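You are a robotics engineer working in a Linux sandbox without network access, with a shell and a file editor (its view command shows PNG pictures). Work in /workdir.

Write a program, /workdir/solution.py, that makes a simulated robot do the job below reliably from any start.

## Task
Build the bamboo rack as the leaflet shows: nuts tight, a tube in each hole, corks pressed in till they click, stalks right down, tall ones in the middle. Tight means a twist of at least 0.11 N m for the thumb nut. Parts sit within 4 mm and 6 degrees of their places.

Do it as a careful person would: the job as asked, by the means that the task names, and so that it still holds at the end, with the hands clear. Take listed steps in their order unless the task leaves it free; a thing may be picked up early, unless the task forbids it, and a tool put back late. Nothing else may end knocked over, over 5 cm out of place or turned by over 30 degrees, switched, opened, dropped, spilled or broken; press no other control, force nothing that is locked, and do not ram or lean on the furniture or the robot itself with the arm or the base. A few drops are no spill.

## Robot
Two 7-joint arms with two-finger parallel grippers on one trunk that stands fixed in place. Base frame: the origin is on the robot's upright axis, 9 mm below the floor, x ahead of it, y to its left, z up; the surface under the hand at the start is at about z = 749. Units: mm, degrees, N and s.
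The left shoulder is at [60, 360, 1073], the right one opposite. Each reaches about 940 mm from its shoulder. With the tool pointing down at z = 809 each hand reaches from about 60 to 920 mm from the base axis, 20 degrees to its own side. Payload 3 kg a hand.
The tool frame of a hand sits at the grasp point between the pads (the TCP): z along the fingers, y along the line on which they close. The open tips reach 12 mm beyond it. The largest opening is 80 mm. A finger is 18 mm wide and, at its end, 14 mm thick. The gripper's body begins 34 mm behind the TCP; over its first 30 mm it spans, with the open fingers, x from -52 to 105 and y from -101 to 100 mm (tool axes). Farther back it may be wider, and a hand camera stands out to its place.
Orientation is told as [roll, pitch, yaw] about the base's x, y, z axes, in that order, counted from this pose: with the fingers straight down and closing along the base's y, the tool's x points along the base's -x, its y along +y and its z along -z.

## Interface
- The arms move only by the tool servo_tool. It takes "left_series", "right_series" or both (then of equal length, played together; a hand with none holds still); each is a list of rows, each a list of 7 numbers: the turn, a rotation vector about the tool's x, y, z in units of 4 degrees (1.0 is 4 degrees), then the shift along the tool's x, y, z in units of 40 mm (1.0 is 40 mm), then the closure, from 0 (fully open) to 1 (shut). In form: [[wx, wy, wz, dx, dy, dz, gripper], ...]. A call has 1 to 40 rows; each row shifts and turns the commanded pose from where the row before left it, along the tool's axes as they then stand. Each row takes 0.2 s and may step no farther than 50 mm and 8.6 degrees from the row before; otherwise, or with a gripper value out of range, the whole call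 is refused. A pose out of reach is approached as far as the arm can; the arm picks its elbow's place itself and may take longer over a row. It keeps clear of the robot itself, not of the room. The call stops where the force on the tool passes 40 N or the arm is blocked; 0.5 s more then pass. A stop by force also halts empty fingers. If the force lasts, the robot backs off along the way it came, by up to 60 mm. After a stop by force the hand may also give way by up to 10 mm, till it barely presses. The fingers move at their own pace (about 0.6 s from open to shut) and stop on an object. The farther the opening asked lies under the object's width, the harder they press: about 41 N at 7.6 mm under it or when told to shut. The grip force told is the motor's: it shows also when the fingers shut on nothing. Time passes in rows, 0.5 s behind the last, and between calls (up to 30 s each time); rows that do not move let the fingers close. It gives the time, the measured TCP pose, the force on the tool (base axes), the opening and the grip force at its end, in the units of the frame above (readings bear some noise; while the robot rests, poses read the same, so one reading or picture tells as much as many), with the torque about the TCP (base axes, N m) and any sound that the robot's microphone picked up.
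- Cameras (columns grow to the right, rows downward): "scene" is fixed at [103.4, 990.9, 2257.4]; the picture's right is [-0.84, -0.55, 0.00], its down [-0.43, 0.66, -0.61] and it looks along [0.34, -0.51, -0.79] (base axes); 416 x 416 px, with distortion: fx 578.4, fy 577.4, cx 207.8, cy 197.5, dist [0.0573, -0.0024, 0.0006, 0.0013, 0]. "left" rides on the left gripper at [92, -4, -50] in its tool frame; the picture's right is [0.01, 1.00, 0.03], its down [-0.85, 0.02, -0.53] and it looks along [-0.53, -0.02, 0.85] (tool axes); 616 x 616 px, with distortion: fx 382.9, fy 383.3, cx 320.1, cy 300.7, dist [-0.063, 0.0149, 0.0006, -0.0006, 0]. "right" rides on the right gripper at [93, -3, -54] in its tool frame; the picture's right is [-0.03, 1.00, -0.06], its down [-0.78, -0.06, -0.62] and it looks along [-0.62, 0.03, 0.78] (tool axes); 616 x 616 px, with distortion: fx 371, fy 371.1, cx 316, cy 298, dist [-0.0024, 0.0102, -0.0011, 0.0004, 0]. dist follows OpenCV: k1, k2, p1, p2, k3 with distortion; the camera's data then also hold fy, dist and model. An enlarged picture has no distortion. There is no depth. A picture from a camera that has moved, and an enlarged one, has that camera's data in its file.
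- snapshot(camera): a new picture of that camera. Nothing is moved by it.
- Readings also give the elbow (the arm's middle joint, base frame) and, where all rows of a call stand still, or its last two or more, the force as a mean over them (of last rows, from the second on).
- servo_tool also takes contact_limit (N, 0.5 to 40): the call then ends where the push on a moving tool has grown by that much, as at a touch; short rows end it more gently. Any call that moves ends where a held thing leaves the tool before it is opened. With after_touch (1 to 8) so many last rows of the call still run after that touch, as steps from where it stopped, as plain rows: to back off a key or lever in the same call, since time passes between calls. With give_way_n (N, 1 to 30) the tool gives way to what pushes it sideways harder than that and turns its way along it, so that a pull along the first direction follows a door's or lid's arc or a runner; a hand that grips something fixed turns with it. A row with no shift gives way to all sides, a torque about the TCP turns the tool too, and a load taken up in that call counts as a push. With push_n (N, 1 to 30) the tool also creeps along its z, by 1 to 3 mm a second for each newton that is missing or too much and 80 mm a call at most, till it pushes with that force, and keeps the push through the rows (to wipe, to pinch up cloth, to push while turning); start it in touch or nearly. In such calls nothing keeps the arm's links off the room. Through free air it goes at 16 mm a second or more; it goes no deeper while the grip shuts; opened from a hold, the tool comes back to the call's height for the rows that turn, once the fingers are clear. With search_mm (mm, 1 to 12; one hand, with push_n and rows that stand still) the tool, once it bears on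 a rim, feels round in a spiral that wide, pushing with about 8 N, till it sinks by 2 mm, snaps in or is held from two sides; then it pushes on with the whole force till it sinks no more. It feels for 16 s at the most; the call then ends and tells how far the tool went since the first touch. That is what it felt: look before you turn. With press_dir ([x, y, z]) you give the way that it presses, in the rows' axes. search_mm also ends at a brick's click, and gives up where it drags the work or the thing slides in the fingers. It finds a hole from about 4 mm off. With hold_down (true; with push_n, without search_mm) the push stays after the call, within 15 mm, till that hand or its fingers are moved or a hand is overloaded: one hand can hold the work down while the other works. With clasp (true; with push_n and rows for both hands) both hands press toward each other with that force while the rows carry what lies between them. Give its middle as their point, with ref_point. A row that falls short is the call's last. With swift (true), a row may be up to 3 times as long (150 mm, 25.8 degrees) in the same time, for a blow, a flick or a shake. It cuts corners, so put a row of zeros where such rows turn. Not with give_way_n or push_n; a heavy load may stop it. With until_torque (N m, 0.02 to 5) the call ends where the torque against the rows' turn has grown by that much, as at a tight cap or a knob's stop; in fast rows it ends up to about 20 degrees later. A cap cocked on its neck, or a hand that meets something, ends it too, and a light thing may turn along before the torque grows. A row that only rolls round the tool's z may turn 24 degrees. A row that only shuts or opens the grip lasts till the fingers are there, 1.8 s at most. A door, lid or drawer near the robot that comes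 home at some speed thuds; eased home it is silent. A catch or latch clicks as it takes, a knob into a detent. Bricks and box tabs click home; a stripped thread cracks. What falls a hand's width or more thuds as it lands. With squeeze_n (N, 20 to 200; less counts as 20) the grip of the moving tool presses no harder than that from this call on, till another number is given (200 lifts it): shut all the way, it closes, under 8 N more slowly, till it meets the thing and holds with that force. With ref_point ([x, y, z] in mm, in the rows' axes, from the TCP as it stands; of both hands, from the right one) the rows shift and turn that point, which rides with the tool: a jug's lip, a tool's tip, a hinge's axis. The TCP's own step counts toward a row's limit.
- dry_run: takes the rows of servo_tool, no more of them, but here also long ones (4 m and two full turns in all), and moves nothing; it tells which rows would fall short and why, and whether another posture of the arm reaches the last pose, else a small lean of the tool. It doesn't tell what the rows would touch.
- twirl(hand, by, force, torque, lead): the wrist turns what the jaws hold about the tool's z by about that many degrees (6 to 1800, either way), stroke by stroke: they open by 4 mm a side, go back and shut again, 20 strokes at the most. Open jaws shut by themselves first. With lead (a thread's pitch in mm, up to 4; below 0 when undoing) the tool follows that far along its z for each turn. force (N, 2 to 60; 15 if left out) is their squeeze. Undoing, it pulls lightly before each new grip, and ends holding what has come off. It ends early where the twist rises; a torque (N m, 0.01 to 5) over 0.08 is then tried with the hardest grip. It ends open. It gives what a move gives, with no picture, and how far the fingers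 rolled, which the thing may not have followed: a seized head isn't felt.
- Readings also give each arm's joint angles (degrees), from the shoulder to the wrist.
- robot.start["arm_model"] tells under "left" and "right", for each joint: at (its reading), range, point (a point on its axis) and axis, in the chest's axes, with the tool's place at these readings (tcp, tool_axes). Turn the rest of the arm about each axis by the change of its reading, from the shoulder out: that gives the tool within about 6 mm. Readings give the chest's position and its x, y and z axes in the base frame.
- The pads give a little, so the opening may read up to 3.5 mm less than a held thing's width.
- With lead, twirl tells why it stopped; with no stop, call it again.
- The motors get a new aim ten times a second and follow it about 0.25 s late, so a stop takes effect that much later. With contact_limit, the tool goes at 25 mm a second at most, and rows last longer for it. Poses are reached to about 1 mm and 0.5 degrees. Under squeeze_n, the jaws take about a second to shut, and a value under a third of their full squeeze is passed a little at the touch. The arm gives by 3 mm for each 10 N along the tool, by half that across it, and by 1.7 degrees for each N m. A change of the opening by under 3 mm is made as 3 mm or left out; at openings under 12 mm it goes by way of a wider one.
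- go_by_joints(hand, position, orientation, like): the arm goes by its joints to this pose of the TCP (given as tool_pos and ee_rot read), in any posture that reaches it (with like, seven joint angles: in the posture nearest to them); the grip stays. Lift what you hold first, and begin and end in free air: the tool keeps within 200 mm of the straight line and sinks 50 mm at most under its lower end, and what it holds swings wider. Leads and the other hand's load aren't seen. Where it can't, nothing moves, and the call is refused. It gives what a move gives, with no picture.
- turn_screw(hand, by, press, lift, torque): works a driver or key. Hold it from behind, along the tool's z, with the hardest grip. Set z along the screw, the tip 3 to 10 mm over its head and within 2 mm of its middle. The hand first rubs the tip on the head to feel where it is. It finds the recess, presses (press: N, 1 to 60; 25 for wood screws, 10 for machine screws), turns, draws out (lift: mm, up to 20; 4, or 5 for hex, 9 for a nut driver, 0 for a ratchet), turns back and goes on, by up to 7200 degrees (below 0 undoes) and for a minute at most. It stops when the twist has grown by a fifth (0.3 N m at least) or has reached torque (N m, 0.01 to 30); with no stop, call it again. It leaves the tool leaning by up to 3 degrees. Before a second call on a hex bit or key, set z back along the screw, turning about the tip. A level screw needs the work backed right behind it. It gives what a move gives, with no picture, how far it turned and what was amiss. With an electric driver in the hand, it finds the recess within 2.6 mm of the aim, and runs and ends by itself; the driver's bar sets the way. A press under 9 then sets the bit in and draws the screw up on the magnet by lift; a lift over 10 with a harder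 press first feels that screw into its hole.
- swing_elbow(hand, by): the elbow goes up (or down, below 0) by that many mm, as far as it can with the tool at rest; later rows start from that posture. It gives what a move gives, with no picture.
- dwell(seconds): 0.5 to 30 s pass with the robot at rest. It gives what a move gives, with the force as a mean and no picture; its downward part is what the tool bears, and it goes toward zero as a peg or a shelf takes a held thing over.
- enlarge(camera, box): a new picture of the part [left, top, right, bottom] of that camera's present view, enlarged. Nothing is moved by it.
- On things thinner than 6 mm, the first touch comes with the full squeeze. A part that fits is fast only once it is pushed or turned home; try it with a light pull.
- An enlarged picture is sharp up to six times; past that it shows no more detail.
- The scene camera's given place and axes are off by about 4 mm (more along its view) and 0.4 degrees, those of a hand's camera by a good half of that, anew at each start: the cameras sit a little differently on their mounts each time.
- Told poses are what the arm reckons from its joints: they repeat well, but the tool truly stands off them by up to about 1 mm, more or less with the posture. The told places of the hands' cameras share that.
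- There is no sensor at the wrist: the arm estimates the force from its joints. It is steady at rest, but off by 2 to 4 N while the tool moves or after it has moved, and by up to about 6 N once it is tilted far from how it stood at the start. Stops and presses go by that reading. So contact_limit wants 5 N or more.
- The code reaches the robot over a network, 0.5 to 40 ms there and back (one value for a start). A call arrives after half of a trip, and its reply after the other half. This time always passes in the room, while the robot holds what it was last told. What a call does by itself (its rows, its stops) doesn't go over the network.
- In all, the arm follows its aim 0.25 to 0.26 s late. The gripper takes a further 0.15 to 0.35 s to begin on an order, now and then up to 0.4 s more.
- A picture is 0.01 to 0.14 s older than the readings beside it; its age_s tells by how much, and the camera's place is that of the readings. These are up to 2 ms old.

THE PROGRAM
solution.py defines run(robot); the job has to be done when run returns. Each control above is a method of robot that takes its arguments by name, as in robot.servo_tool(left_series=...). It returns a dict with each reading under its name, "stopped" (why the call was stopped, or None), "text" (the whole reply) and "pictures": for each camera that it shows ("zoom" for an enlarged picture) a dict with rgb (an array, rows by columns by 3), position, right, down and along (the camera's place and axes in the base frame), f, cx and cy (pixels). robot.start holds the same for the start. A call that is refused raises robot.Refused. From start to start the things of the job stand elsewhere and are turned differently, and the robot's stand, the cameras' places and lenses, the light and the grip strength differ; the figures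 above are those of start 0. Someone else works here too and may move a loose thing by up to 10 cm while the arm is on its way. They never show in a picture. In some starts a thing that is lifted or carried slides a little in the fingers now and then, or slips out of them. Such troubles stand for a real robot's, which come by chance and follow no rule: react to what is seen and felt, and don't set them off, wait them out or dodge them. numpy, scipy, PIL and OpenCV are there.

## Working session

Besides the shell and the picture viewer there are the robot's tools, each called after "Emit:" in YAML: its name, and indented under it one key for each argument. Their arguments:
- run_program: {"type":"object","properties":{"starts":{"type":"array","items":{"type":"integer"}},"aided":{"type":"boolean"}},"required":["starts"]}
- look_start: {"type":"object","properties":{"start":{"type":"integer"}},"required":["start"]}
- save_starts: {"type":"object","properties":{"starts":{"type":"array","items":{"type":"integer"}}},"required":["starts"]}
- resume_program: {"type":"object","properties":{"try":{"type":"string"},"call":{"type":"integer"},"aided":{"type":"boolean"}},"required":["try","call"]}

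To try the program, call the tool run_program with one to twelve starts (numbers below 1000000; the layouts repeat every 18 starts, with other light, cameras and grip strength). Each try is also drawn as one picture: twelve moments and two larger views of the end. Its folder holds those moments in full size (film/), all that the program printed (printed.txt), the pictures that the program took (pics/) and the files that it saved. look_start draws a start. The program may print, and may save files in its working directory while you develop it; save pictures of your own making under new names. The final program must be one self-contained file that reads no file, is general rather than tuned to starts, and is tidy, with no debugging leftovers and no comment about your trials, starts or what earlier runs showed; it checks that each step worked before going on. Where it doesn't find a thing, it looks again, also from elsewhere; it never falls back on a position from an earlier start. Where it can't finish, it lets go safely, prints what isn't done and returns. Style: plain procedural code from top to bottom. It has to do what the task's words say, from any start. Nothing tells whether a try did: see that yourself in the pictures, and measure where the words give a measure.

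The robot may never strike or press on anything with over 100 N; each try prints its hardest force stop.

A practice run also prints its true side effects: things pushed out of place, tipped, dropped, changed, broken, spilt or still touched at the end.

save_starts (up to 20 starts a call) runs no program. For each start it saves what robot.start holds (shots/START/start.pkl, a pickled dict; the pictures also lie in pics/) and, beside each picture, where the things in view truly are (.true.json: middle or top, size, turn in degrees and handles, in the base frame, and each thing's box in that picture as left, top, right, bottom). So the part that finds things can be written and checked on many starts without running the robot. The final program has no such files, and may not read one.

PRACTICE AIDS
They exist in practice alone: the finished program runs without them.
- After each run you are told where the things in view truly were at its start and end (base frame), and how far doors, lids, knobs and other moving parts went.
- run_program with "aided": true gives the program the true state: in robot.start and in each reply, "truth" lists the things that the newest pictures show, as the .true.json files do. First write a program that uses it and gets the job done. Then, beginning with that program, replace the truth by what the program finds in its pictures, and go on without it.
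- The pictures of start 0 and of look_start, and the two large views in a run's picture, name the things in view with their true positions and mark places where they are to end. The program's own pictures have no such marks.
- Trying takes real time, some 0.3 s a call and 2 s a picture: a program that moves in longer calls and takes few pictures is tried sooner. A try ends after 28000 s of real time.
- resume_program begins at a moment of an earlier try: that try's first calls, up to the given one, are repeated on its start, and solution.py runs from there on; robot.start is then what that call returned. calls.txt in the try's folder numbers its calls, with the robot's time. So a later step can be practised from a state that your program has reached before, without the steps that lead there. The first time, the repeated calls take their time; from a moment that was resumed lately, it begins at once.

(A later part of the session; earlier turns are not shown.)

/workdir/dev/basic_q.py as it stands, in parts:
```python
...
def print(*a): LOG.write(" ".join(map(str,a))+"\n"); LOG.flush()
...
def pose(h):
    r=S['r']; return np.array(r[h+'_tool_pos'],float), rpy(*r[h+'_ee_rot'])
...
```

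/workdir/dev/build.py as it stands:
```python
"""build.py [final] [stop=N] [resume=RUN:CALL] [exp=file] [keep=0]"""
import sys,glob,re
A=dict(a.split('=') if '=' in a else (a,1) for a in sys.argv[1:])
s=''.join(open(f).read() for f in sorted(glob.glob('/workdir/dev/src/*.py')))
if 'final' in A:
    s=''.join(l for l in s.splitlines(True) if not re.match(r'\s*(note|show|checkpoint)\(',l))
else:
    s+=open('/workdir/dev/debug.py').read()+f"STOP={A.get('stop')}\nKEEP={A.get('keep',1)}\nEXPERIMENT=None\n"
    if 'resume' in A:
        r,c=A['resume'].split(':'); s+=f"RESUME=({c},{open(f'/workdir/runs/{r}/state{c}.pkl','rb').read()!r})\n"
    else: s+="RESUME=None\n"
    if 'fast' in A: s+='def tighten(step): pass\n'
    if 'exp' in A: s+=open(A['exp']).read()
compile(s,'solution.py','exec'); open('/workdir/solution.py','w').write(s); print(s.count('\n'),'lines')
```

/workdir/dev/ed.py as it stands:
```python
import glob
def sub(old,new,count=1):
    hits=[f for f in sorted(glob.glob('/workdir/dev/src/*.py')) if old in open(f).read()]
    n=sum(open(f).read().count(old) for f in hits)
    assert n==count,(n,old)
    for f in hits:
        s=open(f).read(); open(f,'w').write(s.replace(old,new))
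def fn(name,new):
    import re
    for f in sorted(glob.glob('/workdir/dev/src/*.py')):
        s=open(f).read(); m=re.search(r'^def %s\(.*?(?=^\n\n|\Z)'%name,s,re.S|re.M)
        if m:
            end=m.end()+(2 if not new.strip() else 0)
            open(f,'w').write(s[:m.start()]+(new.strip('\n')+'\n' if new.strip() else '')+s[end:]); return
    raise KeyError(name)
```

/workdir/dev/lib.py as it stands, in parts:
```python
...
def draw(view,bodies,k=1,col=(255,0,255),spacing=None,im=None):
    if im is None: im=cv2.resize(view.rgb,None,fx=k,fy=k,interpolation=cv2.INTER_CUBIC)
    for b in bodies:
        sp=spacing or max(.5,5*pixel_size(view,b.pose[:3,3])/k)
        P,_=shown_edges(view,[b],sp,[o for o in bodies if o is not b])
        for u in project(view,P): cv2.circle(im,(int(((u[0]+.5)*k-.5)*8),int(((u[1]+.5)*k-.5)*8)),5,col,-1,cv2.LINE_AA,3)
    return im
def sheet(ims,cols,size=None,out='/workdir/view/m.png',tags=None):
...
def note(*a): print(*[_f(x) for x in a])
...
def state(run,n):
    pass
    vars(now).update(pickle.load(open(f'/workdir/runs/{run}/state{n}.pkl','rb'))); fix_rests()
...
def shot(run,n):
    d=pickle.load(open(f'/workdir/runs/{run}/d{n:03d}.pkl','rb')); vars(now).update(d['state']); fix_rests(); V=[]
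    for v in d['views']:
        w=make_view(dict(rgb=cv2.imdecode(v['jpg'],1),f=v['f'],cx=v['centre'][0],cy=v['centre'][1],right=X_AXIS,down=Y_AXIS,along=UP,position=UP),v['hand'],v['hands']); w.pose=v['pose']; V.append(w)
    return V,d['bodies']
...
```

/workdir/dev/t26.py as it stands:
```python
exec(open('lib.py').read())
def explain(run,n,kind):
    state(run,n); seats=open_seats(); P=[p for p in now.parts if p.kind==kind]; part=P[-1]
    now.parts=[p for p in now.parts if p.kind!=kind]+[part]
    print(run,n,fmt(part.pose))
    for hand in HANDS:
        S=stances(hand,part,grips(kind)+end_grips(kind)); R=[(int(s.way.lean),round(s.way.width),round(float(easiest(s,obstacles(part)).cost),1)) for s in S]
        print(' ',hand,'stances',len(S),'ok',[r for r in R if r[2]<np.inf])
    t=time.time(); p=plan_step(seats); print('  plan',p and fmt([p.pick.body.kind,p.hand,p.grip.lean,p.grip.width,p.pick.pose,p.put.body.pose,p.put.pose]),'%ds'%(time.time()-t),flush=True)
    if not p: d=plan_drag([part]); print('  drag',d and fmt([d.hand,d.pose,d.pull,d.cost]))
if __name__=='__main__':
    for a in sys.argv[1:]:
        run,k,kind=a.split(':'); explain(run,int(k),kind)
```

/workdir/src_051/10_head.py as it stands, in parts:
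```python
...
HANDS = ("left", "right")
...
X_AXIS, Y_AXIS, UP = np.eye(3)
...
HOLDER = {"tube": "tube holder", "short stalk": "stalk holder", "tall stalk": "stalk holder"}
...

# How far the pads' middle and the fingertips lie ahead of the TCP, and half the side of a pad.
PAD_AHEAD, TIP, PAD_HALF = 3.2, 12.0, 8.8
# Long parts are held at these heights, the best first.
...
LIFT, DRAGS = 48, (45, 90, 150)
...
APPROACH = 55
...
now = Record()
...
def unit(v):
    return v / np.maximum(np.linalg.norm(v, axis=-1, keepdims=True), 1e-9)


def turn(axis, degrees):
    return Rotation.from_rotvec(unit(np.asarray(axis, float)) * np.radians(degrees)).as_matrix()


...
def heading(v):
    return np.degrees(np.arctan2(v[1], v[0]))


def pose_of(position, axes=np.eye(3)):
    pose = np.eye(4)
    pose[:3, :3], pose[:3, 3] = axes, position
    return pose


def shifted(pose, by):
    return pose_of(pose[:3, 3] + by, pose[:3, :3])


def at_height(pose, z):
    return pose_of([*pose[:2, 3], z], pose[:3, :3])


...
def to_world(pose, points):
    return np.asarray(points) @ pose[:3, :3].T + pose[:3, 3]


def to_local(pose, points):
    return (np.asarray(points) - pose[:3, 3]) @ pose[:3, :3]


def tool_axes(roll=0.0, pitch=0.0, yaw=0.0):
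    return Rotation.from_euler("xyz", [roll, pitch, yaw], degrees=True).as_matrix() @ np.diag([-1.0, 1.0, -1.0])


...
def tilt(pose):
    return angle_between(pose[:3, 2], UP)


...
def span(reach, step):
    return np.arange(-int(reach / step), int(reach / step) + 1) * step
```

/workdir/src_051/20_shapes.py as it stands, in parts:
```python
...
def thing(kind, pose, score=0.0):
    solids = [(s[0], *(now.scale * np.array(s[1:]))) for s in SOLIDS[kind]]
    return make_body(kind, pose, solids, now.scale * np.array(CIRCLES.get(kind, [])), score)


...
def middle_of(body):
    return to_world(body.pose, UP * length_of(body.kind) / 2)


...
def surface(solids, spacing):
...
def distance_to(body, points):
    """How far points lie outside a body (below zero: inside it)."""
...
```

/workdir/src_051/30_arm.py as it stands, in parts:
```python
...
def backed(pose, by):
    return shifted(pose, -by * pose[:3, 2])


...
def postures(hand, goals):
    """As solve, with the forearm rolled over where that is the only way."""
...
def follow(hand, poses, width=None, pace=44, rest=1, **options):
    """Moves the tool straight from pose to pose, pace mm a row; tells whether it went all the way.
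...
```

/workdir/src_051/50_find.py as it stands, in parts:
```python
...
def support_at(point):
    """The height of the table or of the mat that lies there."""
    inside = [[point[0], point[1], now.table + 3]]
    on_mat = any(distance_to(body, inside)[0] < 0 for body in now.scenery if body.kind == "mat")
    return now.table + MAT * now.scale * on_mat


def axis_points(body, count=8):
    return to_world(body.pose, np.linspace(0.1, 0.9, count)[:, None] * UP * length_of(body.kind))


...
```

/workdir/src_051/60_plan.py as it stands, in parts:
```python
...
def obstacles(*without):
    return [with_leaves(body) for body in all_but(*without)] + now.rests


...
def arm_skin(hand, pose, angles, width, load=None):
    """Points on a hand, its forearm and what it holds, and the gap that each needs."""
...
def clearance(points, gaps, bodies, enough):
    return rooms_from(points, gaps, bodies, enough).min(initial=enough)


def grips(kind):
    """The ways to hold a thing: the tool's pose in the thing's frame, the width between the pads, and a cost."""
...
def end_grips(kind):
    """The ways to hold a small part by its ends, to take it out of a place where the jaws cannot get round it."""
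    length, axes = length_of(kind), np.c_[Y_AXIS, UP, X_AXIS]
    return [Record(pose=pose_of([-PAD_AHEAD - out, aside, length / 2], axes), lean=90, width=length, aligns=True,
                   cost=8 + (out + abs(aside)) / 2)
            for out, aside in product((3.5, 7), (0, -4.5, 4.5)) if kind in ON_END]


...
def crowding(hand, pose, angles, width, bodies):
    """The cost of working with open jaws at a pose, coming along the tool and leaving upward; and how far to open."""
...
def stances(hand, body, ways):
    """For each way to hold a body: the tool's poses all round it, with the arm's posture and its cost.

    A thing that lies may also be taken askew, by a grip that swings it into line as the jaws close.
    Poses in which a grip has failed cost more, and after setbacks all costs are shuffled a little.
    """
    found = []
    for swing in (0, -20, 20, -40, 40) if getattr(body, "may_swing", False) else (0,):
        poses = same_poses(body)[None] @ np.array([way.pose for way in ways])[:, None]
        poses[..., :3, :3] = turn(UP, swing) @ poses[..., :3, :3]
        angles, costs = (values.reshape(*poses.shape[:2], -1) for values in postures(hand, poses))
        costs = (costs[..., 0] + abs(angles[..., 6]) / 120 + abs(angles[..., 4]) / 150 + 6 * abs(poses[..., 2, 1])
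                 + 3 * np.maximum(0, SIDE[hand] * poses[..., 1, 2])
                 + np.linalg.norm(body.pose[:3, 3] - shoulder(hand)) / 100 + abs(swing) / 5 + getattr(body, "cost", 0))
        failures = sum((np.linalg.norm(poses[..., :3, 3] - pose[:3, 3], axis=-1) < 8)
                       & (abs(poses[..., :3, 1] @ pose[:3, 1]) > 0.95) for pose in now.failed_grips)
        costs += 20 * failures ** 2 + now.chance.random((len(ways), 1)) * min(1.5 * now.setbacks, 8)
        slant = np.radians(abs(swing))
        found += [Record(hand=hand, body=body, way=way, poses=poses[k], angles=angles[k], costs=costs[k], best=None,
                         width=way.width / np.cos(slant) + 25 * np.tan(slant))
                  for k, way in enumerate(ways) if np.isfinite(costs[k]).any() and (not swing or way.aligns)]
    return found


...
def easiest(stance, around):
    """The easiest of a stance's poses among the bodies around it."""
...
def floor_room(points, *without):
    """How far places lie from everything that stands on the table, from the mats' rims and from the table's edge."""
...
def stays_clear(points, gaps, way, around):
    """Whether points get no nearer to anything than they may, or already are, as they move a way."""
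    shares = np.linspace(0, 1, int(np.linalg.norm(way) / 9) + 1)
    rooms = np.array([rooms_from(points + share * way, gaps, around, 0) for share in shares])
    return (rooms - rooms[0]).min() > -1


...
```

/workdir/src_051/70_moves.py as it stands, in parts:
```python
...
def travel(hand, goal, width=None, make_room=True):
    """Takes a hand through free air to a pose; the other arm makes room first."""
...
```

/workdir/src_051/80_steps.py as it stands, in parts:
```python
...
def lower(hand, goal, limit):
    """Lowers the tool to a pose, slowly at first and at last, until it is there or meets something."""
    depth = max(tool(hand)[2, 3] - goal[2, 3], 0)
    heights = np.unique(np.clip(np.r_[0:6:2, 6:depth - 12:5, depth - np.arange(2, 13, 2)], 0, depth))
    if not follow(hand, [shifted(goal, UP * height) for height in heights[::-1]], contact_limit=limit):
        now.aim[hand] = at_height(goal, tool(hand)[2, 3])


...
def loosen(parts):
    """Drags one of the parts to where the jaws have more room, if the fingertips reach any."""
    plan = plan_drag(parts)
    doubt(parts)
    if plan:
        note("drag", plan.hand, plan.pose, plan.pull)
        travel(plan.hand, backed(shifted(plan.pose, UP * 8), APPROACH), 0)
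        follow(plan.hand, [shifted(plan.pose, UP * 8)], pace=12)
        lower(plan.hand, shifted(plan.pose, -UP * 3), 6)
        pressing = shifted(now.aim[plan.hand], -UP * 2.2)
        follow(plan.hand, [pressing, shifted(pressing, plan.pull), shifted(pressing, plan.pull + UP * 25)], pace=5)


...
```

View /workdir/view/m.png

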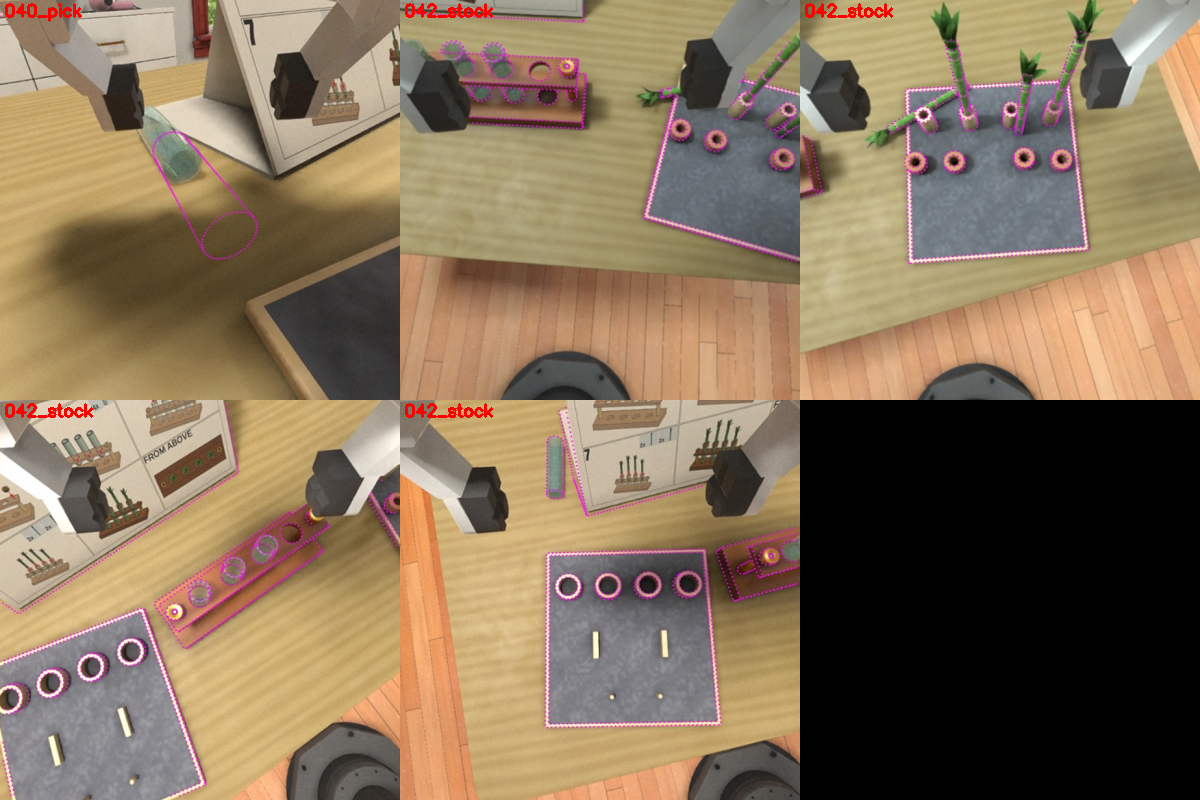

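```bash
cd /workdir/dev; sed -n '/^def find_leaflet/,/^def support_at/p' src/50_find.py; sed -n '/^def gripper/,/^def [a-z_]*(/p' src/20_shapes.py; cat > t30.py <<'EOF'
exec(open('lib.py').read())
V,B=shot('051_start131',42)[:2]
part=[p for p in now.parts if p.kind=='tube'][0]; L=now.scenery[0]
note(part.pose,L.pose,L.solids, to_local(L.pose,axis_points(part,3)))
sheet([draw(v,[part,L]) for v in V[2:4]],2,600)
for s in stances('left',part,grips('tube')):
    k=s.costs.argmin(); pts,gaps=arm_skin('left',s.poses[k],s.angles[k],s.width+5)
    rooms=[min(clearance(*arm_skin('left',s.poses[k],s.angles[k],s.width+5),[L],8),99) for k in np.flatnonzero(np.isfinite(s.costs))]
    hs=[(lambda p,g:(p[:,2]-g).min()-now.table)(*arm_skin('left',s.poses[k],s.angles[k],s.width+5)) for k in np.flatnonzero(np.isfinite(s.costs))]
    ok=[r for r,h in zip(rooms,hs) if h>-.8]
    if ok and max(ok)>-12: print(s.way.lean,s.way.pose[:3,3].round(),len(rooms),round(max(ok),1))
EOF
python3 t30.py
```

```text
def find_leaflet(points, views):
    """The leaflet as a solid: the steep plane that holds most of the points above the table."""
    points = points[(abs(points - [1000, now.base.pose[1, 3], now.table + 200]) < [300, 700, 185]).all(1)]
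    best = points[:0]
    for a, b, c in np.random.default_rng(0).choice(points, (500, 3)) if len(points) else []:
        normal = unit(np.cross(b - a, c - a))
        members = points[abs((points - a) @ normal) < 2.5]
        if abs(normal[0]) > 0.5 and len(members) > len(best):
            best = members
    if len(best) < 40:
        return []
    best = best[cKDTree(best).query(best, 12)[0][:, -1] < 45]
    back = np.linalg.eigh(np.cov(best.T))[1][:, 0]
    back = back * np.sign(back[0])
    across = unit(np.cross(UP, back))
    pose = pose_of(best.mean(0), np.c_[back, across, np.cross(back, across)])
    low, high = to_local(pose, best).min(0), to_local(pose, best).max(0)
    foot = (now.table - pose[2, 3]) / pose[2, 2]
    right, left = (y + edge_near(*to_world(pose, [[0, y, foot], [0, y, foot + 250]]), views, across, 45)[0]
                   for y in (low[1] - 30, high[1] + 30))
    solids = [(False, 59, (left + right) / 2, 61, (left - right) / 2 + 2, foot, max(high[2] + 40, foot + 380))]
    return [make_body("leaflet", pose, solids)]


def support_at(point):
def gripper(pose, opening):
    """A hand as solids: pads, finger shanks, body, side box, camera, bracket and wrist."""
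    fingers = [(False, 0, side * (opening / 2 + y), half_x, half_y, low, high)
               for y, half_x, half_y, low, high in ((6.7, 8.8, 6.7, -5.6, 12.0), (11, 9.5, 8, -14, -5.6),
                                                    (16.5, 10.5, 8.5, -34, -14)) for side in (-1, 1)]
    body = [(False, 0, 0, 21, 103, -130, -34), (False, -40, 0, 13, 17, -86, -43), (False, 93, 0, 24, 22, -90, -42),
            (False, 52, 0, 30, 17, -104, -68), (True, 0, 0, 46, 46, -305, -95), (False, 0, 62, 30, 30, -162, -120)]
    return make_body("hand", pose, fingers + body)


def surface(solids, spacing):
<[885.7 590.7 749.9] z[1 -0.05 0] x83> <[939.7 368.9 821.6] z[0.49 0.1 0.87] x11> [[False 59 -20.2 61 208 -97.1 282.9]] [[36 225.8 -62.1] [67.2 216.7 -44.1] [98.5 207.5 -26.2]]
```

View /workdir/view/m.png

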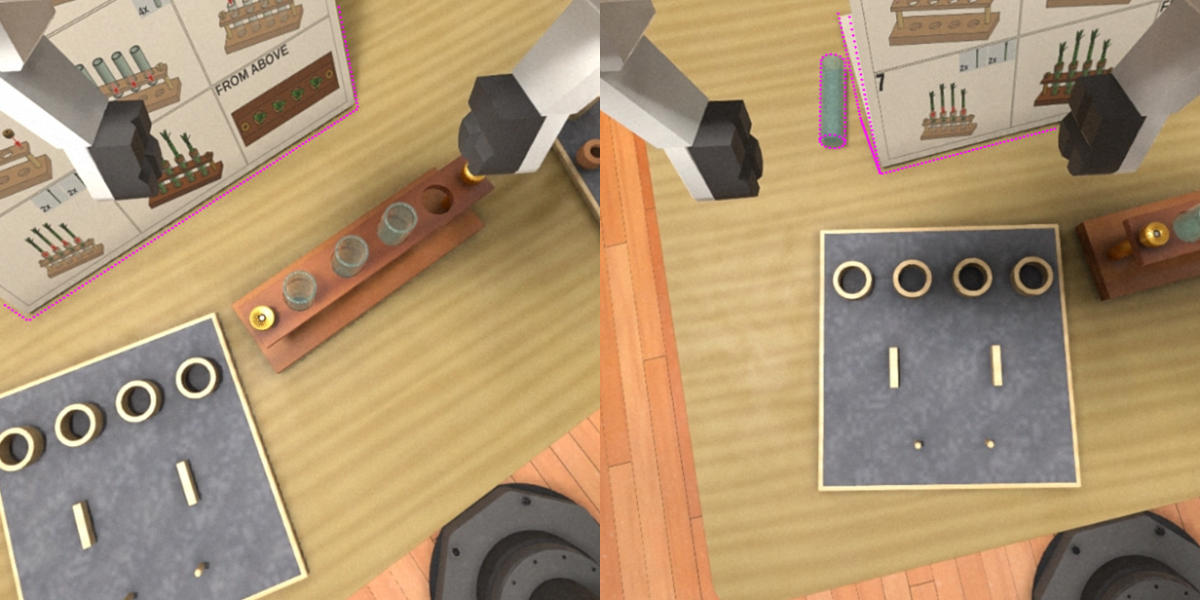

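```bash
cd /workdir/dev; cat > _e.py <<'EOF'
from ed import *
fn('drags','''def touches(part, skin, around):
    """The easiest ways to set the shut fingertips on top of a low part, as pairs of a hand and its pose."""
    leaning = [tool_axes(roll, lean) for roll, lean in product(span(28, 14), span(60, 15))]
    ways = [Record(pose=pose_of(axes @ (np.sign(axes[2].round(3)) * [PAD_HALF, FINGER, TIP]), axes), width=0)
            for axes in leaning]
    found = []
    for point in axis_points(part, 3) if part.kind in HOLDER else [middle_of(part)]:
        crest = skin[np.hypot(*(skin - point).T[:2]) < 6, 2].max()
        top = Record(pose=at_height(pose_of(point), crest), kind="hole", cost=miss_by(point, middle_of(part)) / 15)
        found += [(hand, easiest(stance, around)) for hand in HANDS for stance in stances(hand, top, ways)
                  if crest < now.table + 45]
    return sorted([pair for pair in found if pair[1].cost < np.inf], key=lambda pair: pair[1].cost)[:24]


def drags(part):
    """The ways to draw a part over the table with the fingertips on top of it, the best first."""
    skin, around, plans = to_world(part.pose, surface(part.solids, 4)), obstacles(part), []
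    pulls = [way * turn(UP, heading(part.pose[:3, 2]) + azimuth)[:, 0]
             for way, azimuth in product(DRAGS, range(0, 360, 20))]
    pulls = [pull for pull in pulls if stays_clear(skin, np.zeros(len(skin)), pull, around)
             and to_local(now.table_edge, middle_of(part) + pull)[0] > 30]
    for (hand, touch), pull in product(touches(part, skin, around), pulls):
        (angles,), (awkward,) = postures(hand, shifted(touch.pose, pull))
        if awkward < np.inf and stays_clear(*arm_skin(hand, touch.pose, angles, 0), pull, around):
            rolling = np.linalg.norm(np.cross(unit(pull), part.pose[:3, 2]))
            room = np.minimum(floor_room(skin + pull, part), 50).mean()
            cost = touch.cost + awkward + np.linalg.norm(pull) / 10 + 40 * rolling - room
            plans.append(Record(hand=hand, part=part, pose=touch.pose, pull=pull, cost=cost))
    return sorted(plans, key=lambda plan: plan.cost)
'''.replace("miss_by(point, middle_of(part)) / 15","3 * (abs(point - middle).max() > 9)").replace("    found = []\n    for point in axis_points(part, 3) if part.kind in HOLDER else [middle_of(part)]","    middle, found = middle_of(part), []\n    for point in axis_points(part, 3) if part.kind in HOLDER else [middle]"))
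sub('''# How far the pads' middle and the fingertips lie ahead of the TCP, and half the side of a pad.
PAD_AHEAD, TIP, PAD_HALF = 3.2, 12.0, 8.8''','''# How far the pads' middle and the fingertips lie ahead of the TCP; half the side of a pad; a fingertip's thickness.
PAD_AHEAD, TIP, PAD_HALF, FINGER = 3.2, 12.0, 8.8, 12.5''')
sub('''lower(plan.hand, shifted(plan.pose, -UP * 3), 6)''','''lower(plan.hand, shifted(plan.pose, -UP * 5), 6)''')
EOF
python3 _e.py; sed -i 's/state(run,n); seats/(state(run,n) if n>0 else shot(run,-n)); seats/' t26.py; time python3 t26.py 051_start131:-42:tube; cat t27.py; grep -n "drag" ../runs/051_start130/log.txt | cut -c1-200
```

```text
051_start131 -42 <[885.7 590.7 749.9] z[1 -0.05 0] x83>
  left stances 16 ok []
  right stances 0 ok []
  plan None 2s
  drag [left <[889.4 592.3 776.4] z[0.81 -0.3 -0.5] x-20> [-44.9 2.19 0] -19.4]
exec(open('lib.py').read())
for run,n,kind in (('048_start109',886,'short stalk'),('048_start109',1205,'short stalk'),('047_start111',224,'sleeve'),('047_start116',414,'cork'),('047_start109',181,'nut')):
    state(run,n); part=[p for p in now.parts if p.kind==kind][-1]; t=time.time()
    d=plan_drag([part]); print(run,n,d and fmt([d.hand,d.pose,d.pull,d.cost,can_take(thing(kind,shifted(part.pose,.8*d.pull)),obstacles(part))]),'%ds'%(time.time()-t),flush=True)
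real	0m7.109s
user	0m6.997s
sys	0m0.086s
```

```bash
cd /workdir/dev; time python3 t27.py; python3 build.py resume=051_start131:412 stop=9
```

```text
2351 linesTraceback (most recent call last):
  File "/workdir/dev/t27.py", line 4, in <module>
    d=plan_drag([part]); print(run,n,d and fmt([d.hand,d.pose,d.pull,d.cost,can_take(thing(kind,shifted(part.pose,.8*d.pull)),obstacles(part))]),'%ds'%(time.time()-t),flush=True)
  File "/workdir/dev/src/60_plan.py", line 375, in plan_drag
    plans, tried = [plan for part in parts for plan in drags(part)], []
                                                       ~~~~~^^^^^^
  File "/workdir/dev/src/60_plan.py", line 363, in drags
    for (hand, touch), pull in product(touches(part, skin, around), pulls):
                                       ~~~~~~~^^^^^^^^^^^^^^^^^^^^
  File "/workdir/dev/src/60_plan.py", line 349, in touches
    crest = skin[np.hypot(*(skin - point).T[:2]) < 6, 2].max()
    return umr_maximum(a, axis, None, out, keepdims, initial, where)
ValueError: zero-size array to reduction operation maximum which has no identity

real	0m15.858s
user	0m14.323s
sys	0m1.402s
```

Emit:
resume_program:
  try: "051_start131"
  call: 412

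```text
start 131: the program ran to its end; ended at 1506 s after 171 calls; force stops 0; side effects: none; picture: runs/052_start131/film.png
truly, at the start (base frame, mm): rack base middle [743.0, 208.0, 781.0], turned -62.0 degrees; brass sleeve middle [708.0, 503.0, 768.0], turned 7.0 degrees; brass sleeve middle [540.0, 405.0, 768.0], turned 169.0 degrees; tube rail middle [650.0, 494.0, 759.0], turned -92.0 degrees; glass tube middle [859.0, 593.0, 750.0], turned 87.0 degrees; glass tube middle [735.0, 519.0, 792.0], turned 61.0 degrees; glass tube middle [819.0, 537.0, 784.0], turned 44.0 degrees; glass tube middle [831.0, 475.0, 784.0], turned 1.0 degrees; short bamboo stalk middle [846.0, -54.0, 752.0], turned -151.0 degrees; tall bamboo stalk middle [831.0, -127.0, 846.0], turned 31.0 degrees; tall bamboo stalk middle [828.0, -243.0, 846.0], turned 62.0 degrees; short bamboo stalk middle [811.0, -195.0, 830.0], turned -112.0 degrees; thumb nut middle [685.0, -35.0, 751.0], turned -138.0 degrees; thumb nut middle [675.0, -181.0, 751.0], turned 30.0 degrees; cork middle [775.0, -50.0, 755.0], turned 95.0 degrees; cork middle [772.0, -102.0, 755.0], turned 60.0 degrees
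truly, at the end (base frame, mm): rack base middle [767.0, 218.0, 781.0], turned -79.0 degrees; brass sleeve middle [788.0, 111.0, 781.0], turned -135.0 degrees; brass sleeve middle [745.0, 325.0, 781.0], turned 131.0 degrees; tube rail middle [767.0, 218.0, 809.0], turned -79.0 degrees; glass tube middle [782.0, 146.0, 795.0], turned -65.0 degrees; glass tube middle [752.0, 289.0, 795.0], turned 9.0 degrees; glass tube middle [762.0, 241.0, 795.0], turned 8.0 degrees; glass tube middle [771.0, 195.0, 795.0], turned -40.0 degrees; short bamboo stalk middle [849.0, -52.0, 752.0], turned -152.0 degrees; tall bamboo stalk middle [831.0, -127.0, 846.0], turned 31.0 degrees; tall bamboo stalk middle [827.0, -242.0, 846.0], turned 62.0 degrees; short bamboo stalk middle [811.0, -195.0, 830.0], turned -112.0 degrees; thumb nut middle [745.0, 325.0, 819.0], turned -159.0 degrees; thumb nut middle [788.0, 112.0, 819.0], turned 2.0 degrees; cork middle [775.0, -50.0, 755.0], turned 95.0 degrees; cork middle [772.0, -102.0, 755.0], turned 60.0 degrees
Trying again: no tube can be taken
Trying again: no tube can be taken
```

```bash
cd /workdir/dev; sed -n '/^def length_of/,/^def gripper/p' src/20_shapes.py | head -30; cat > _e.py <<'EOF'
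from ed import *
sub('''    middle, found = middle_of(part), []
    for point in axis_points(part, 3) if part.kind in HOLDER else [middle]:
        crest = skin[np.hypot(*(skin - point).T[:2]) < 6, 2].max()
        top = Record(pose=at_height(pose_of(point), crest), kind="hole", cost=3 * (abs(point - middle).max() > 9))
''','''    found = []
    for share in (0.5, 0.12, 0.88) if part.kind in HOLDER else (0.5,):
        point = to_world(part.pose, UP * share * max(solid[-1] for solid in part.solids))
        crest = skin[np.hypot(*(skin - point).T[:2]) < 6, 2].max(initial=point[2])
        top = Record(pose=at_height(pose_of(point), crest), kind="hole", cost=8 * abs(share - 0.5))
''')
EOF
python3 _e.py; time python3 t27.py; python3 t26.py 051_start131:-42:tube; grep -n "drag\|plan tube" ../runs/052_start131/log.txt | cut -c1-220; grep " stock \[" ../runs/052_start131/log.txt | grep -o "\[tube[^>]*>"; grep -A5 " drag " ../runs/052_start131/log.txt | cut -c1-170
```

```text
def length_of(kind):
    return now.scale * (STEM[kind] + LEAVES if kind in STEM else max([s[6] for s in SOLIDS[kind]], default=0))


def middle_of(body):
    return to_world(body.pose, UP * length_of(body.kind) / 2)


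def gripper(pose, opening):
048_start109 886 [left <[647.7 -44.5 779.7] z[0.7 0.12 -0.71] x10> [-84.8 30 0] 3.48 True] 48s
048_start109 1205 [right <[596.6 -14.3 775.5] z[0 0 -1] x-150> [-6.41 -44.5 0] -5.32 True] 41s
047_start111 224 [left <[562 121 777.3] z[0.69 0.24 -0.69] x0> [-9.97 89.4 0] -18.6 True] 10s
047_start116 414 [right <[739.6 131.3 780.9] z[-0.04 0.78 -0.62] x130> [-43.5 -78.8 0] 5.49 False] 19s
047_start109 181 [left <[657.2 -37.3 777.1] z[0.63 0.37 -0.69] x49> [-34.5 -28.9 0] 8.29 True] 5s
051_start131 -42 <[885.7 590.7 749.9] z[1 -0.05 0] x83>
  left stances 16 ok []
  right stances 0 ok []
  plan None 2s
  drag [left <[891.2 592.2 776.4] z[0.81 -0.3 -0.5] x-20> [-44.9 2.19 0] -18.8]
39:1108  1191 #454 drag left <[889.6 592 775.8] z[0.81 -0.3 -0.5] x-20> [-44.9 2.13 0]
84:1190  1290 #501 drag left <[883.3 593.4 775.9] z[0.81 -0.3 -0.5] x-20> [-45 0.71 0]
129:1297  1392 #548 plan tube left lean 135 [9.71 0 9.33] pick <[882.6 593.3 758.3] z[0.63 -0.36 -0.69] x-10> 41.7 22.2 put <[620 85.9 760.1] z[0 -0.71 -0.71] x-90> 40 15.1 False
145:1351  1457 #561 plan tube right lean -45 [-5.99 0 83.4] pick <[620 11.8 756.4] z[0 0.71 -0.71] x89> 40 9.3 put <[779.2 140.7 832.4] z[0.24 0.66 -0.71] x-110> 40 15.6 True
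[tube <[885.9 590.4 749.3] z[1 -0.05 0] x88>
[tube <[879.7 591.5 749.4] z[1 -0.02 0] x-69>
[tube <[873.4 591.6 748.6] z[1 0 0.01] x-131>
1108  1191 #454 drag left <[889.6 592 775.8] z[0.81 -0.3 -0.5] x-20> [-44.9 2.13 0]
      1212 #455 . servo l 37 [] -> [844.9 609.5 811.5] e[0.1 1.2 0.2] F[-0.5 0 0.9] w79.7 
      1213 #456 . servo l 4 [] -> [844.5 608.5 811.4] e[-0.3 0.2 0.1] F[0.2 1.7 2] w0.0 
      1215 #457 . servo l 6 [] -> [888.5 591.2 783.6] e[-1.1 -0.8 -0.2] F[-0.7 1.1 1.3] w0.0 
      1217 #458 . servo l 10 [[contact_limit 6]] -> [889.7 592.9 776.8] e[0.1 0.9 6] F[0.7 -0.1 2.5] w0.0 stopped in row 7 (left hand): CONTACT
      1221 #459 . servo l 18 [] -> [844.9 594.9 799.5] e[0.3 0.8 -0.1] F[-0.7 -0.9 -1] w0.0 
--
1190  1290 #501 drag left <[883.3 593.4 775.9] z[0.81 -0.3 -0.5] x-20> [-45 0.71 0]
      1313 #502 . servo l 37 [] -> [838.5 609.8 810.9] e[-0.1 0.1 -0.5] F[-0.8 0.3 1.2] w79.7 
      1315 #503 . servo l 4 [] -> [838.6 610.3 810.9] e[0 0.6 -0.5] F[-0.9 -0.6 -0.6] w0.0 
      1316 #504 . servo l 6 [] -> [883.3 593.1 783.4] e[-0 -0.3 -0.5] F[-1.1 -0.6 0.6] w0.0 
      1318 #505 . servo l 10 [[contact_limit 6]] -> [883.8 595 776.9] e[0.5 1.6 6] F[-2.3 0.2 0.2] w0.0 stopped in row 8 (left hand): CONTACT
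      1322 #506 . servo l 18 [] -> [838.4 594.5 799.8] e[0.1 0.4 0.1] F[-1.5 0.3 -0.6] w0.0 
real	2m5.521s
user	1m58.505s
sys	0m6.836s
```

```bash
cd /workdir/dev; cat > x7.py <<'EOF'
def EXPERIMENT():
    def truth():
        T=now.robot.snapshot(camera="left")["truth"]; T=T["things"] if isinstance(T,dict) else T
        return [t for t in T if t["name"]=="glass tube" and t["centre"][2]<770][0]
    mid=np.array([931.,590,750.5]); axis=unit(np.array([1,-.05,0]))
    for lean,off,press,way in ((60,-36,5,-30),(60,-20,2.2,-20),(60,-20,5,20),(60,-20,8,-20),(45,-30,2.2,-20),(45,-30,5,-20),(30,-30,2.2,-20),(30,-30,5,20),(0,-30,2.2,-20),(0,-30,5,20)):
        axes=turn(UP,-20)@tool_axes(0,-lean)
        if axes[0,2]<-.1: axes=turn(UP,-20)@tool_axes(0,lean)
        for flip in (0,180):
            a=axes@turn(UP,flip)
            if a[2,0]>0 or lean==0 and a[0,0]<0: break
        pose=pose_of(mid+off*axis+UP*13+a@(np.sign(a[2].round(3))*[PAD_HALF,FINGER,TIP]),a)
        ang,awk=postures('left',pose)
        if not np.isfinite(awk[0]) or crowding('left',shifted(pose,axis*max(way,0)),ang[0],0,obstacles())[0]==np.inf: print('skip',lean); continue
        travel('left',backed(shifted(pose,UP*8),APPROACH),0)
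        follow('left',[shifted(pose,UP*8)],pace=12); lower('left',shifted(pose,-UP*5),6)
        p=shifted(now.aim['left'],-UP*press); follow('left',[p],pace=5); f=now.read['left_contact_force']
        follow('left',[shifted(p,axis*way)],pace=5); g=now.read['left_contact_force']
        follow('left',[shifted(p,axis*way+UP*25)],pace=10)
        t=truth(); new=np.array(t['centre'],float); print(lean,press,way,'moved',new-mid,t['yaw'],f,g); mid=new; mid[2]=750.5
        axis=turn(UP,t['yaw']-90)[:,0]; axis*=np.sign(axis[0])
EOF
python3 build.py resume=051_start131:412 exp=x7.py
```

```text
2373 lines
```

Emit:
resume_program:
  try: "051_start131"
  call: 412
  aided: true

```text
start 131: the program ran to its end; ended at 1176 s after 32 calls; force stops 0; side effects: none; picture: runs/053_start131/film.png
truly, at the start (base frame, mm): rack base middle [743.0, 208.0, 781.0], turned -62.0 degrees; brass sleeve middle [708.0, 503.0, 768.0], turned 7.0 degrees; brass sleeve middle [540.0, 405.0, 768.0], turned 169.0 degrees; tube rail middle [650.0, 494.0, 759.0], turned -92.0 degrees; glass tube middle [859.0, 593.0, 750.0], turned 87.0 degrees; glass tube middle [735.0, 519.0, 792.0], turned 61.0 degrees; glass tube middle [819.0, 537.0, 784.0], turned 44.0 degrees; glass tube middle [831.0, 475.0, 784.0], turned 1.0 degrees; short bamboo stalk middle [846.0, -54.0, 752.0], turned -151.0 degrees; tall bamboo stalk middle [831.0, -127.0, 846.0], turned 31.0 degrees; tall bamboo stalk middle [828.0, -243.0, 846.0], turned 62.0 degrees; short bamboo stalk middle [811.0, -195.0, 830.0], turned -112.0 degrees; thumb nut middle [685.0, -35.0, 751.0], turned -138.0 degrees; thumb nut middle [675.0, -181.0, 751.0], turned 30.0 degrees; cork middle [775.0,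 -50.0, 755.0], turned 95.0 degrees; cork middle [772.0, -102.0, 755.0], turned 60.0 degrees
truly, at the end (base frame, mm): rack base middle [767.0, 218.0, 781.0], turned -79.0 degrees; brass sleeve middle [788.0, 111.0, 781.0], turned -135.0 degrees; tube rail middle [767.0, 218.0, 809.0], turned -79.0 degrees; glass tube middle [929.0, 593.0, 750.0], turned 91.0 degrees; glass tube middle [752.0, 289.0, 795.0], turned 9.0 degrees; glass tube middle [762.0, 241.0, 795.0], turned 8.0 degrees; glass tube middle [771.0, 195.0, 795.0], turned -40.0 degrees; short bamboo stalk middle [849.0, -52.0, 752.0], turned -152.0 degrees; tall bamboo stalk middle [831.0, -127.0, 846.0], turned 31.0 degrees; tall bamboo stalk middle [827.0, -242.0, 846.0], turned 62.0 degrees; short bamboo stalk middle [811.0, -195.0, 830.0], turned -112.0 degrees; thumb nut middle [745.0, 325.0, 819.0], turned -159.0 degrees; thumb nut middle [788.0, 112.0, 819.0], turned 2.0 degrees; cork middle [775.0, -50.0, 755.0], turned 95.0 degrees; cork middle [772.0, -102.0, 755.0], turned 60.0 degrees; cork middle [767.0, -196.0, 755.0], turned 19.0 degrees
60 5 -30 moved [-2.   3.   0.5] 91.0 [-0.7, -0.7, 8.1] [0.9, -1.3, -0.4]
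60 2.2 -20 moved [ 0.   0.  -0.5] 91.0 [-0.5, 0.4, 6.1] [0.1, 0.4, 5.0]
60 5 20 moved [ 0.   0.  -0.5] 91.0 [-2.2, -0.4, 7.5] [-1.5, 0.4, 8.5]
60 8 -20 moved [ 0.   0.  -0.5] 91.0 [0.1, -1.9, 12.7] [0.6, -0.1, 12.5]
skip 45
skip 45
skip 30
skip 30
skip 0
skip 0
```

```bash
cd /workdir/dev; cat > t31.py <<'EOF'
import glob,re,numpy as np
for f in sorted(glob.glob('/workdir/runs/0[45]*/log.txt')):
    L=open(f).read().split('\n'); last=None; pend=None; n=0
    for l in L:
        if ' stock [' in l or ' survey ' in l:
            P=[(k,np.array(p.split(),float),np.array(z.split(),float)) for k,p,z in re.findall(r'\[([a-z ]+) <\[([^\]]+)\] z\[([^\]]+)\]',l)]
            H={'tube':48,'cork':10,'nut':6,'sleeve':24,'short stalk':87,'tall stalk':104}
            P=[(k,p+z*H[k]) for k,p,z in P if k in H]
            if pend and P and last:
                k,a=min(last,key=lambda q:np.linalg.norm((q[1]-pend[0])[:2])); Q=[q for q in P if q[0]==k]
                if Q and n<4: b=min(Q,key=lambda q:np.linalg.norm(q[1]-a))[1]; print(f.split('/')[-2],k,'z',pend[1],'pull',pend[2],'moved',(b-a).round()[:2]); n+=1
            last=P; pend=None
        m=re.search(r' drag \w+ <\[([^\]]+)\] z\[([^\]]+)\] x-?\d+> \[([^\]]+)\]',l)
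        if m: pend=(np.array(m[1].split(),float),m[2],m[3])
EOF
python3 t31.py
```

```text
043_start1 sleeve z 0.32 -0.56 -0.77 pull -45 0 0 moved [-69.   8.]
046_start109 nut z 0.75 0.13 -0.64 pull -45 0 0 moved [-0.  1.]
046_start109 nut z 0.75 0.13 -0.64 pull -45 0 0 moved [-31.   1.]
046_start109 nut z 0.15 0.09 -0.98 pull -34.5 28.9 0 moved [-26.  22.]
046_start109 nut z 0.3 0.17 -0.94 pull 7.81 -44.3 0 moved [  6. -33.]
046_start114 nut z 0.11 0.63 -0.77 pull -45 0 0 moved [-40.  -2.]
047_start110 nut z -0.64 0 -0.77 pull 7.81 -44.3 0 moved [  6. -37.]
047_start110 nut z -0.34 0 -0.94 pull -7.81 -44.3 0 moved [ -7. -42.]
047_start110 nut z -0.34 0 -0.94 pull -7.81 -44.3 0 moved [ -8. -39.]
047_start110 nut z -0.49 0.09 -0.87 pull -7.81 -44.3 0 moved [ -7. -34.]
047_start111 sleeve z -0.17 0 -0.98 pull -22.5 -39 0 moved [ -2. -10.]
047_start111 sleeve z -0.17 0 -0.98 pull -22.5 -39 0 moved [ -1. -10.]
047_start111 sleeve z -0.17 0 -0.98 pull -22.5 39 0 moved [-11.  26.]
048_start109 short stalk z 0.43 0.25 -0.87 pull -45 0 0 moved [-11.   2.]
048_start109 short stalk z 0.3 0.17 -0.94 pull -42.3 15.4 0 moved [-7.  6.]
048_start109 short stalk z 0.32 0.38 -0.87 pull -34.5 28.9 0 moved [-21.  23.]
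048_start109 short stalk z 0.3 0.17 -0.94 pull 22.5 -39 0 moved [ 17. -25.]
049_start126 cork z -0.3 0.17 -0.94 pull 34.7 28.6 0 moved [-0.  0.]
049_start128 tube z 0.81 -0.3 -0.5 pull -39.1 81.1 0 moved [19. -0.]
052_start131 tube z 0.81 -0.3 -0.5 pull -44.9 2.13 0 moved [-6.  3.]
052_start131 tube z 0.81 -0.3 -0.5 pull -45 0.71 0 moved [-6.  1.]
```

```bash
cd /workdir/dev; grep -h "SETBACK the .* is not where it was" ../runs/0[345]*/log.txt | sed 's/.*SETBACK//' | sort | uniq -c; grep " stock \[\| survey " ../runs/049_start128/log.txt | grep -o "\[tube <[^>]*>\|\[leaflet <[^>]*>"; grep "plan tube" ../runs/049_start128/log.txt | cut -c1-200; cat > t32.py <<'EOF'
"""Monte Carlo: the part about to be picked is moved by 30..100 mm; can it be taken?"""
exec(open('lib.py').read())
import re
rng=np.random.default_rng(int(sys.argv[1])); C=[]
for f in sorted(glob.glob('/workdir/runs/049*/log.txt')+glob.glob('/workdir/runs/051*/log.txt')):
    for m in re.finditer(r'#(\d+) plan ([a-z ]+) (?:left|right) lean.*?pick <\[([^\]]+)\]',open(f).read()):
        if m[2]!='rail': C.append((f.split('/')[-2],int(m[1]),m[2],np.array(m[3].split(),float)))
out=[]; T=Counter()
while len(out)<int(sys.argv[2]):
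    run,n,kind,at=C[rng.integers(len(C))]; state(run,n); now.setbacks=0
    P=[p for p in now.parts if p.kind==kind]
    if not P: continue
    part=min(P,key=lambda p:distance_to(p,at[None])[0])
    if kind in HOLDER and tilt(part.pose)<20 and min(distance_to(b,part.pose[None,:3,3]+UP*3)[0] for b in now.scenery if 'holder' in b.kind)<1: continue
    for _ in range(30):
        d=rng.uniform(30,100)*turn(UP,rng.uniform(0,360))[:,0]; new=thing(kind,shifted(part.pose,d)); skin=to_world(new.pose,surface(new.solids,4))
        if all(support_at(a)==support_at(a+d) for a in axis_points(part,4)) and to_local(now.table_edge,skin)[:,0].min()>10 and clearance(skin,np.zeros(len(skin)),[b for b in obstacles(part) if b.kind!='mat'],4)>=4: break
    else: continue
    now.parts=[p for p in now.parts if p is not part]+[new]; new.may_swing=abs(tilt(new.pose)-90)<20
    ok=any(easiest(s,obstacles(new)).cost<60 for hand in HANDS for s in stances(hand,new,grips(kind)+end_grips(kind)))
    key=kind.split()[-1]+(' lying' if tilt(new.pose)>20 else ''); T[key,bool(ok)]+=1
    out.append((run,n,kind,part.pose,new.pose,ok))
pickle.dump(out,open(f'/tmp/mc{sys.argv[1]}.pkl','wb')); print(sorted(T.items()))
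EOF
(timeout 560 python3 t32.py 1 200 & timeout 560 python3 t32.py 2 200; wait)
```

```text
      6  the cork is not where it was
      9  the nut is not where it was
      5  the rack is not where it was
      1  the rail is not where it was
      1  the short stalk is not where it was
      2  the tube is not where it was
[leaflet <[991.9 92.9 815.2] z[0.49 -0.1 0.86] x-11>
[tube <[962 318.1 749.4] z[-0.01 0.01 1] x0>
[tube <[920 389.6 753.9] z[0.25 0.97 0] x-14>
[tube <[891.1 219 749.4] z[-0.01 0.01 1] x0>
[tube <[838.1 157.8 749.9] z[-0.01 0.01 1] x0>
[tube <[937.7 389.8 756.5] z[0.27 0.96 -0.02] x-16>
1068   706 #259 plan tube left lean -15 [-0.83 0 89.5] pick <[836.2 158.9 839.4] z[0.27 -0.05 -0.96] x170> 41.7 8.77 put <[638.5 82.5 844.4] z[0.22 -0.13 -0.97] x149> 41.7 7.31 True
1112   747 #280 plan tube left lean -15 [-0.83 0 89.5] pick <[889.6 220.3 838.9] z[0.26 -0.06 -0.96] x170> 41.7 9.37 put <[652.5 32.3 844.5] z[0.22 -0.13 -0.97] x149> 41.7 7.92 True
1155   786 #301 plan tube left lean 45 [2.26 0 88.7] pick <[958.9 318.5 838.1] z[0.71 0 -0.7] x0> 41.7 12 put <[665.3 -18.4 843.9] z[0.35 0.61 -0.71] x59> 41.7 11 True
1361   933 #370 plan tube left lean 135 [9.71 0 20.4] pick <[941.7 410 765.7] z[0.64 0.29 -0.71] x43> 66.1 24.2 put <[660 366.4 766.3] z[0 -0.71 -0.71] x-90> 41.7 19.6 False
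1424  1000 #384 plan tube left lean 90 [3.2 0 86.4] pick <[660 300.4 759.7] z[0 0 -1] x-90> 36.7 11.2 put <[576.8 -82.7 829.1] z[1 0 0] x0> 41.7 11.1 False
1469  1049 #398 plan tube right lean 0 [0 0 89.6] pick <[580 -82.7 832.3] z[0 0 -1] x-150> 41.7 8.02 put <[679.7 -67.1 845] z[0 0 -1] x-120> 41.7 8.39 True
[(('cork', False), 3), (('cork', True), 52), (('cork lying', True), 1), (('nut', False), 1), (('nut', True), 33), (('sleeve', False), 4), (('sleeve', True), 22), (('stalk', True), 14), (('stalk lying', False), 1), (('stalk lying', True), 23), (('tube', True), 37), (('tube lying', False), 2), (('tube lying', True), 7)]
[(('cork', False), 6), (('cork', True), 61), (('nut', False), 1), (('nut', True), 19), (('nut lying', True), 1), (('sleeve', False), 2), (('sleeve', True), 16), (('stalk', True), 16), (('stalk lying', False), 2), (('stalk lying', True), 20), (('tube', True), 48), (('tube lying', True), 8)]
```

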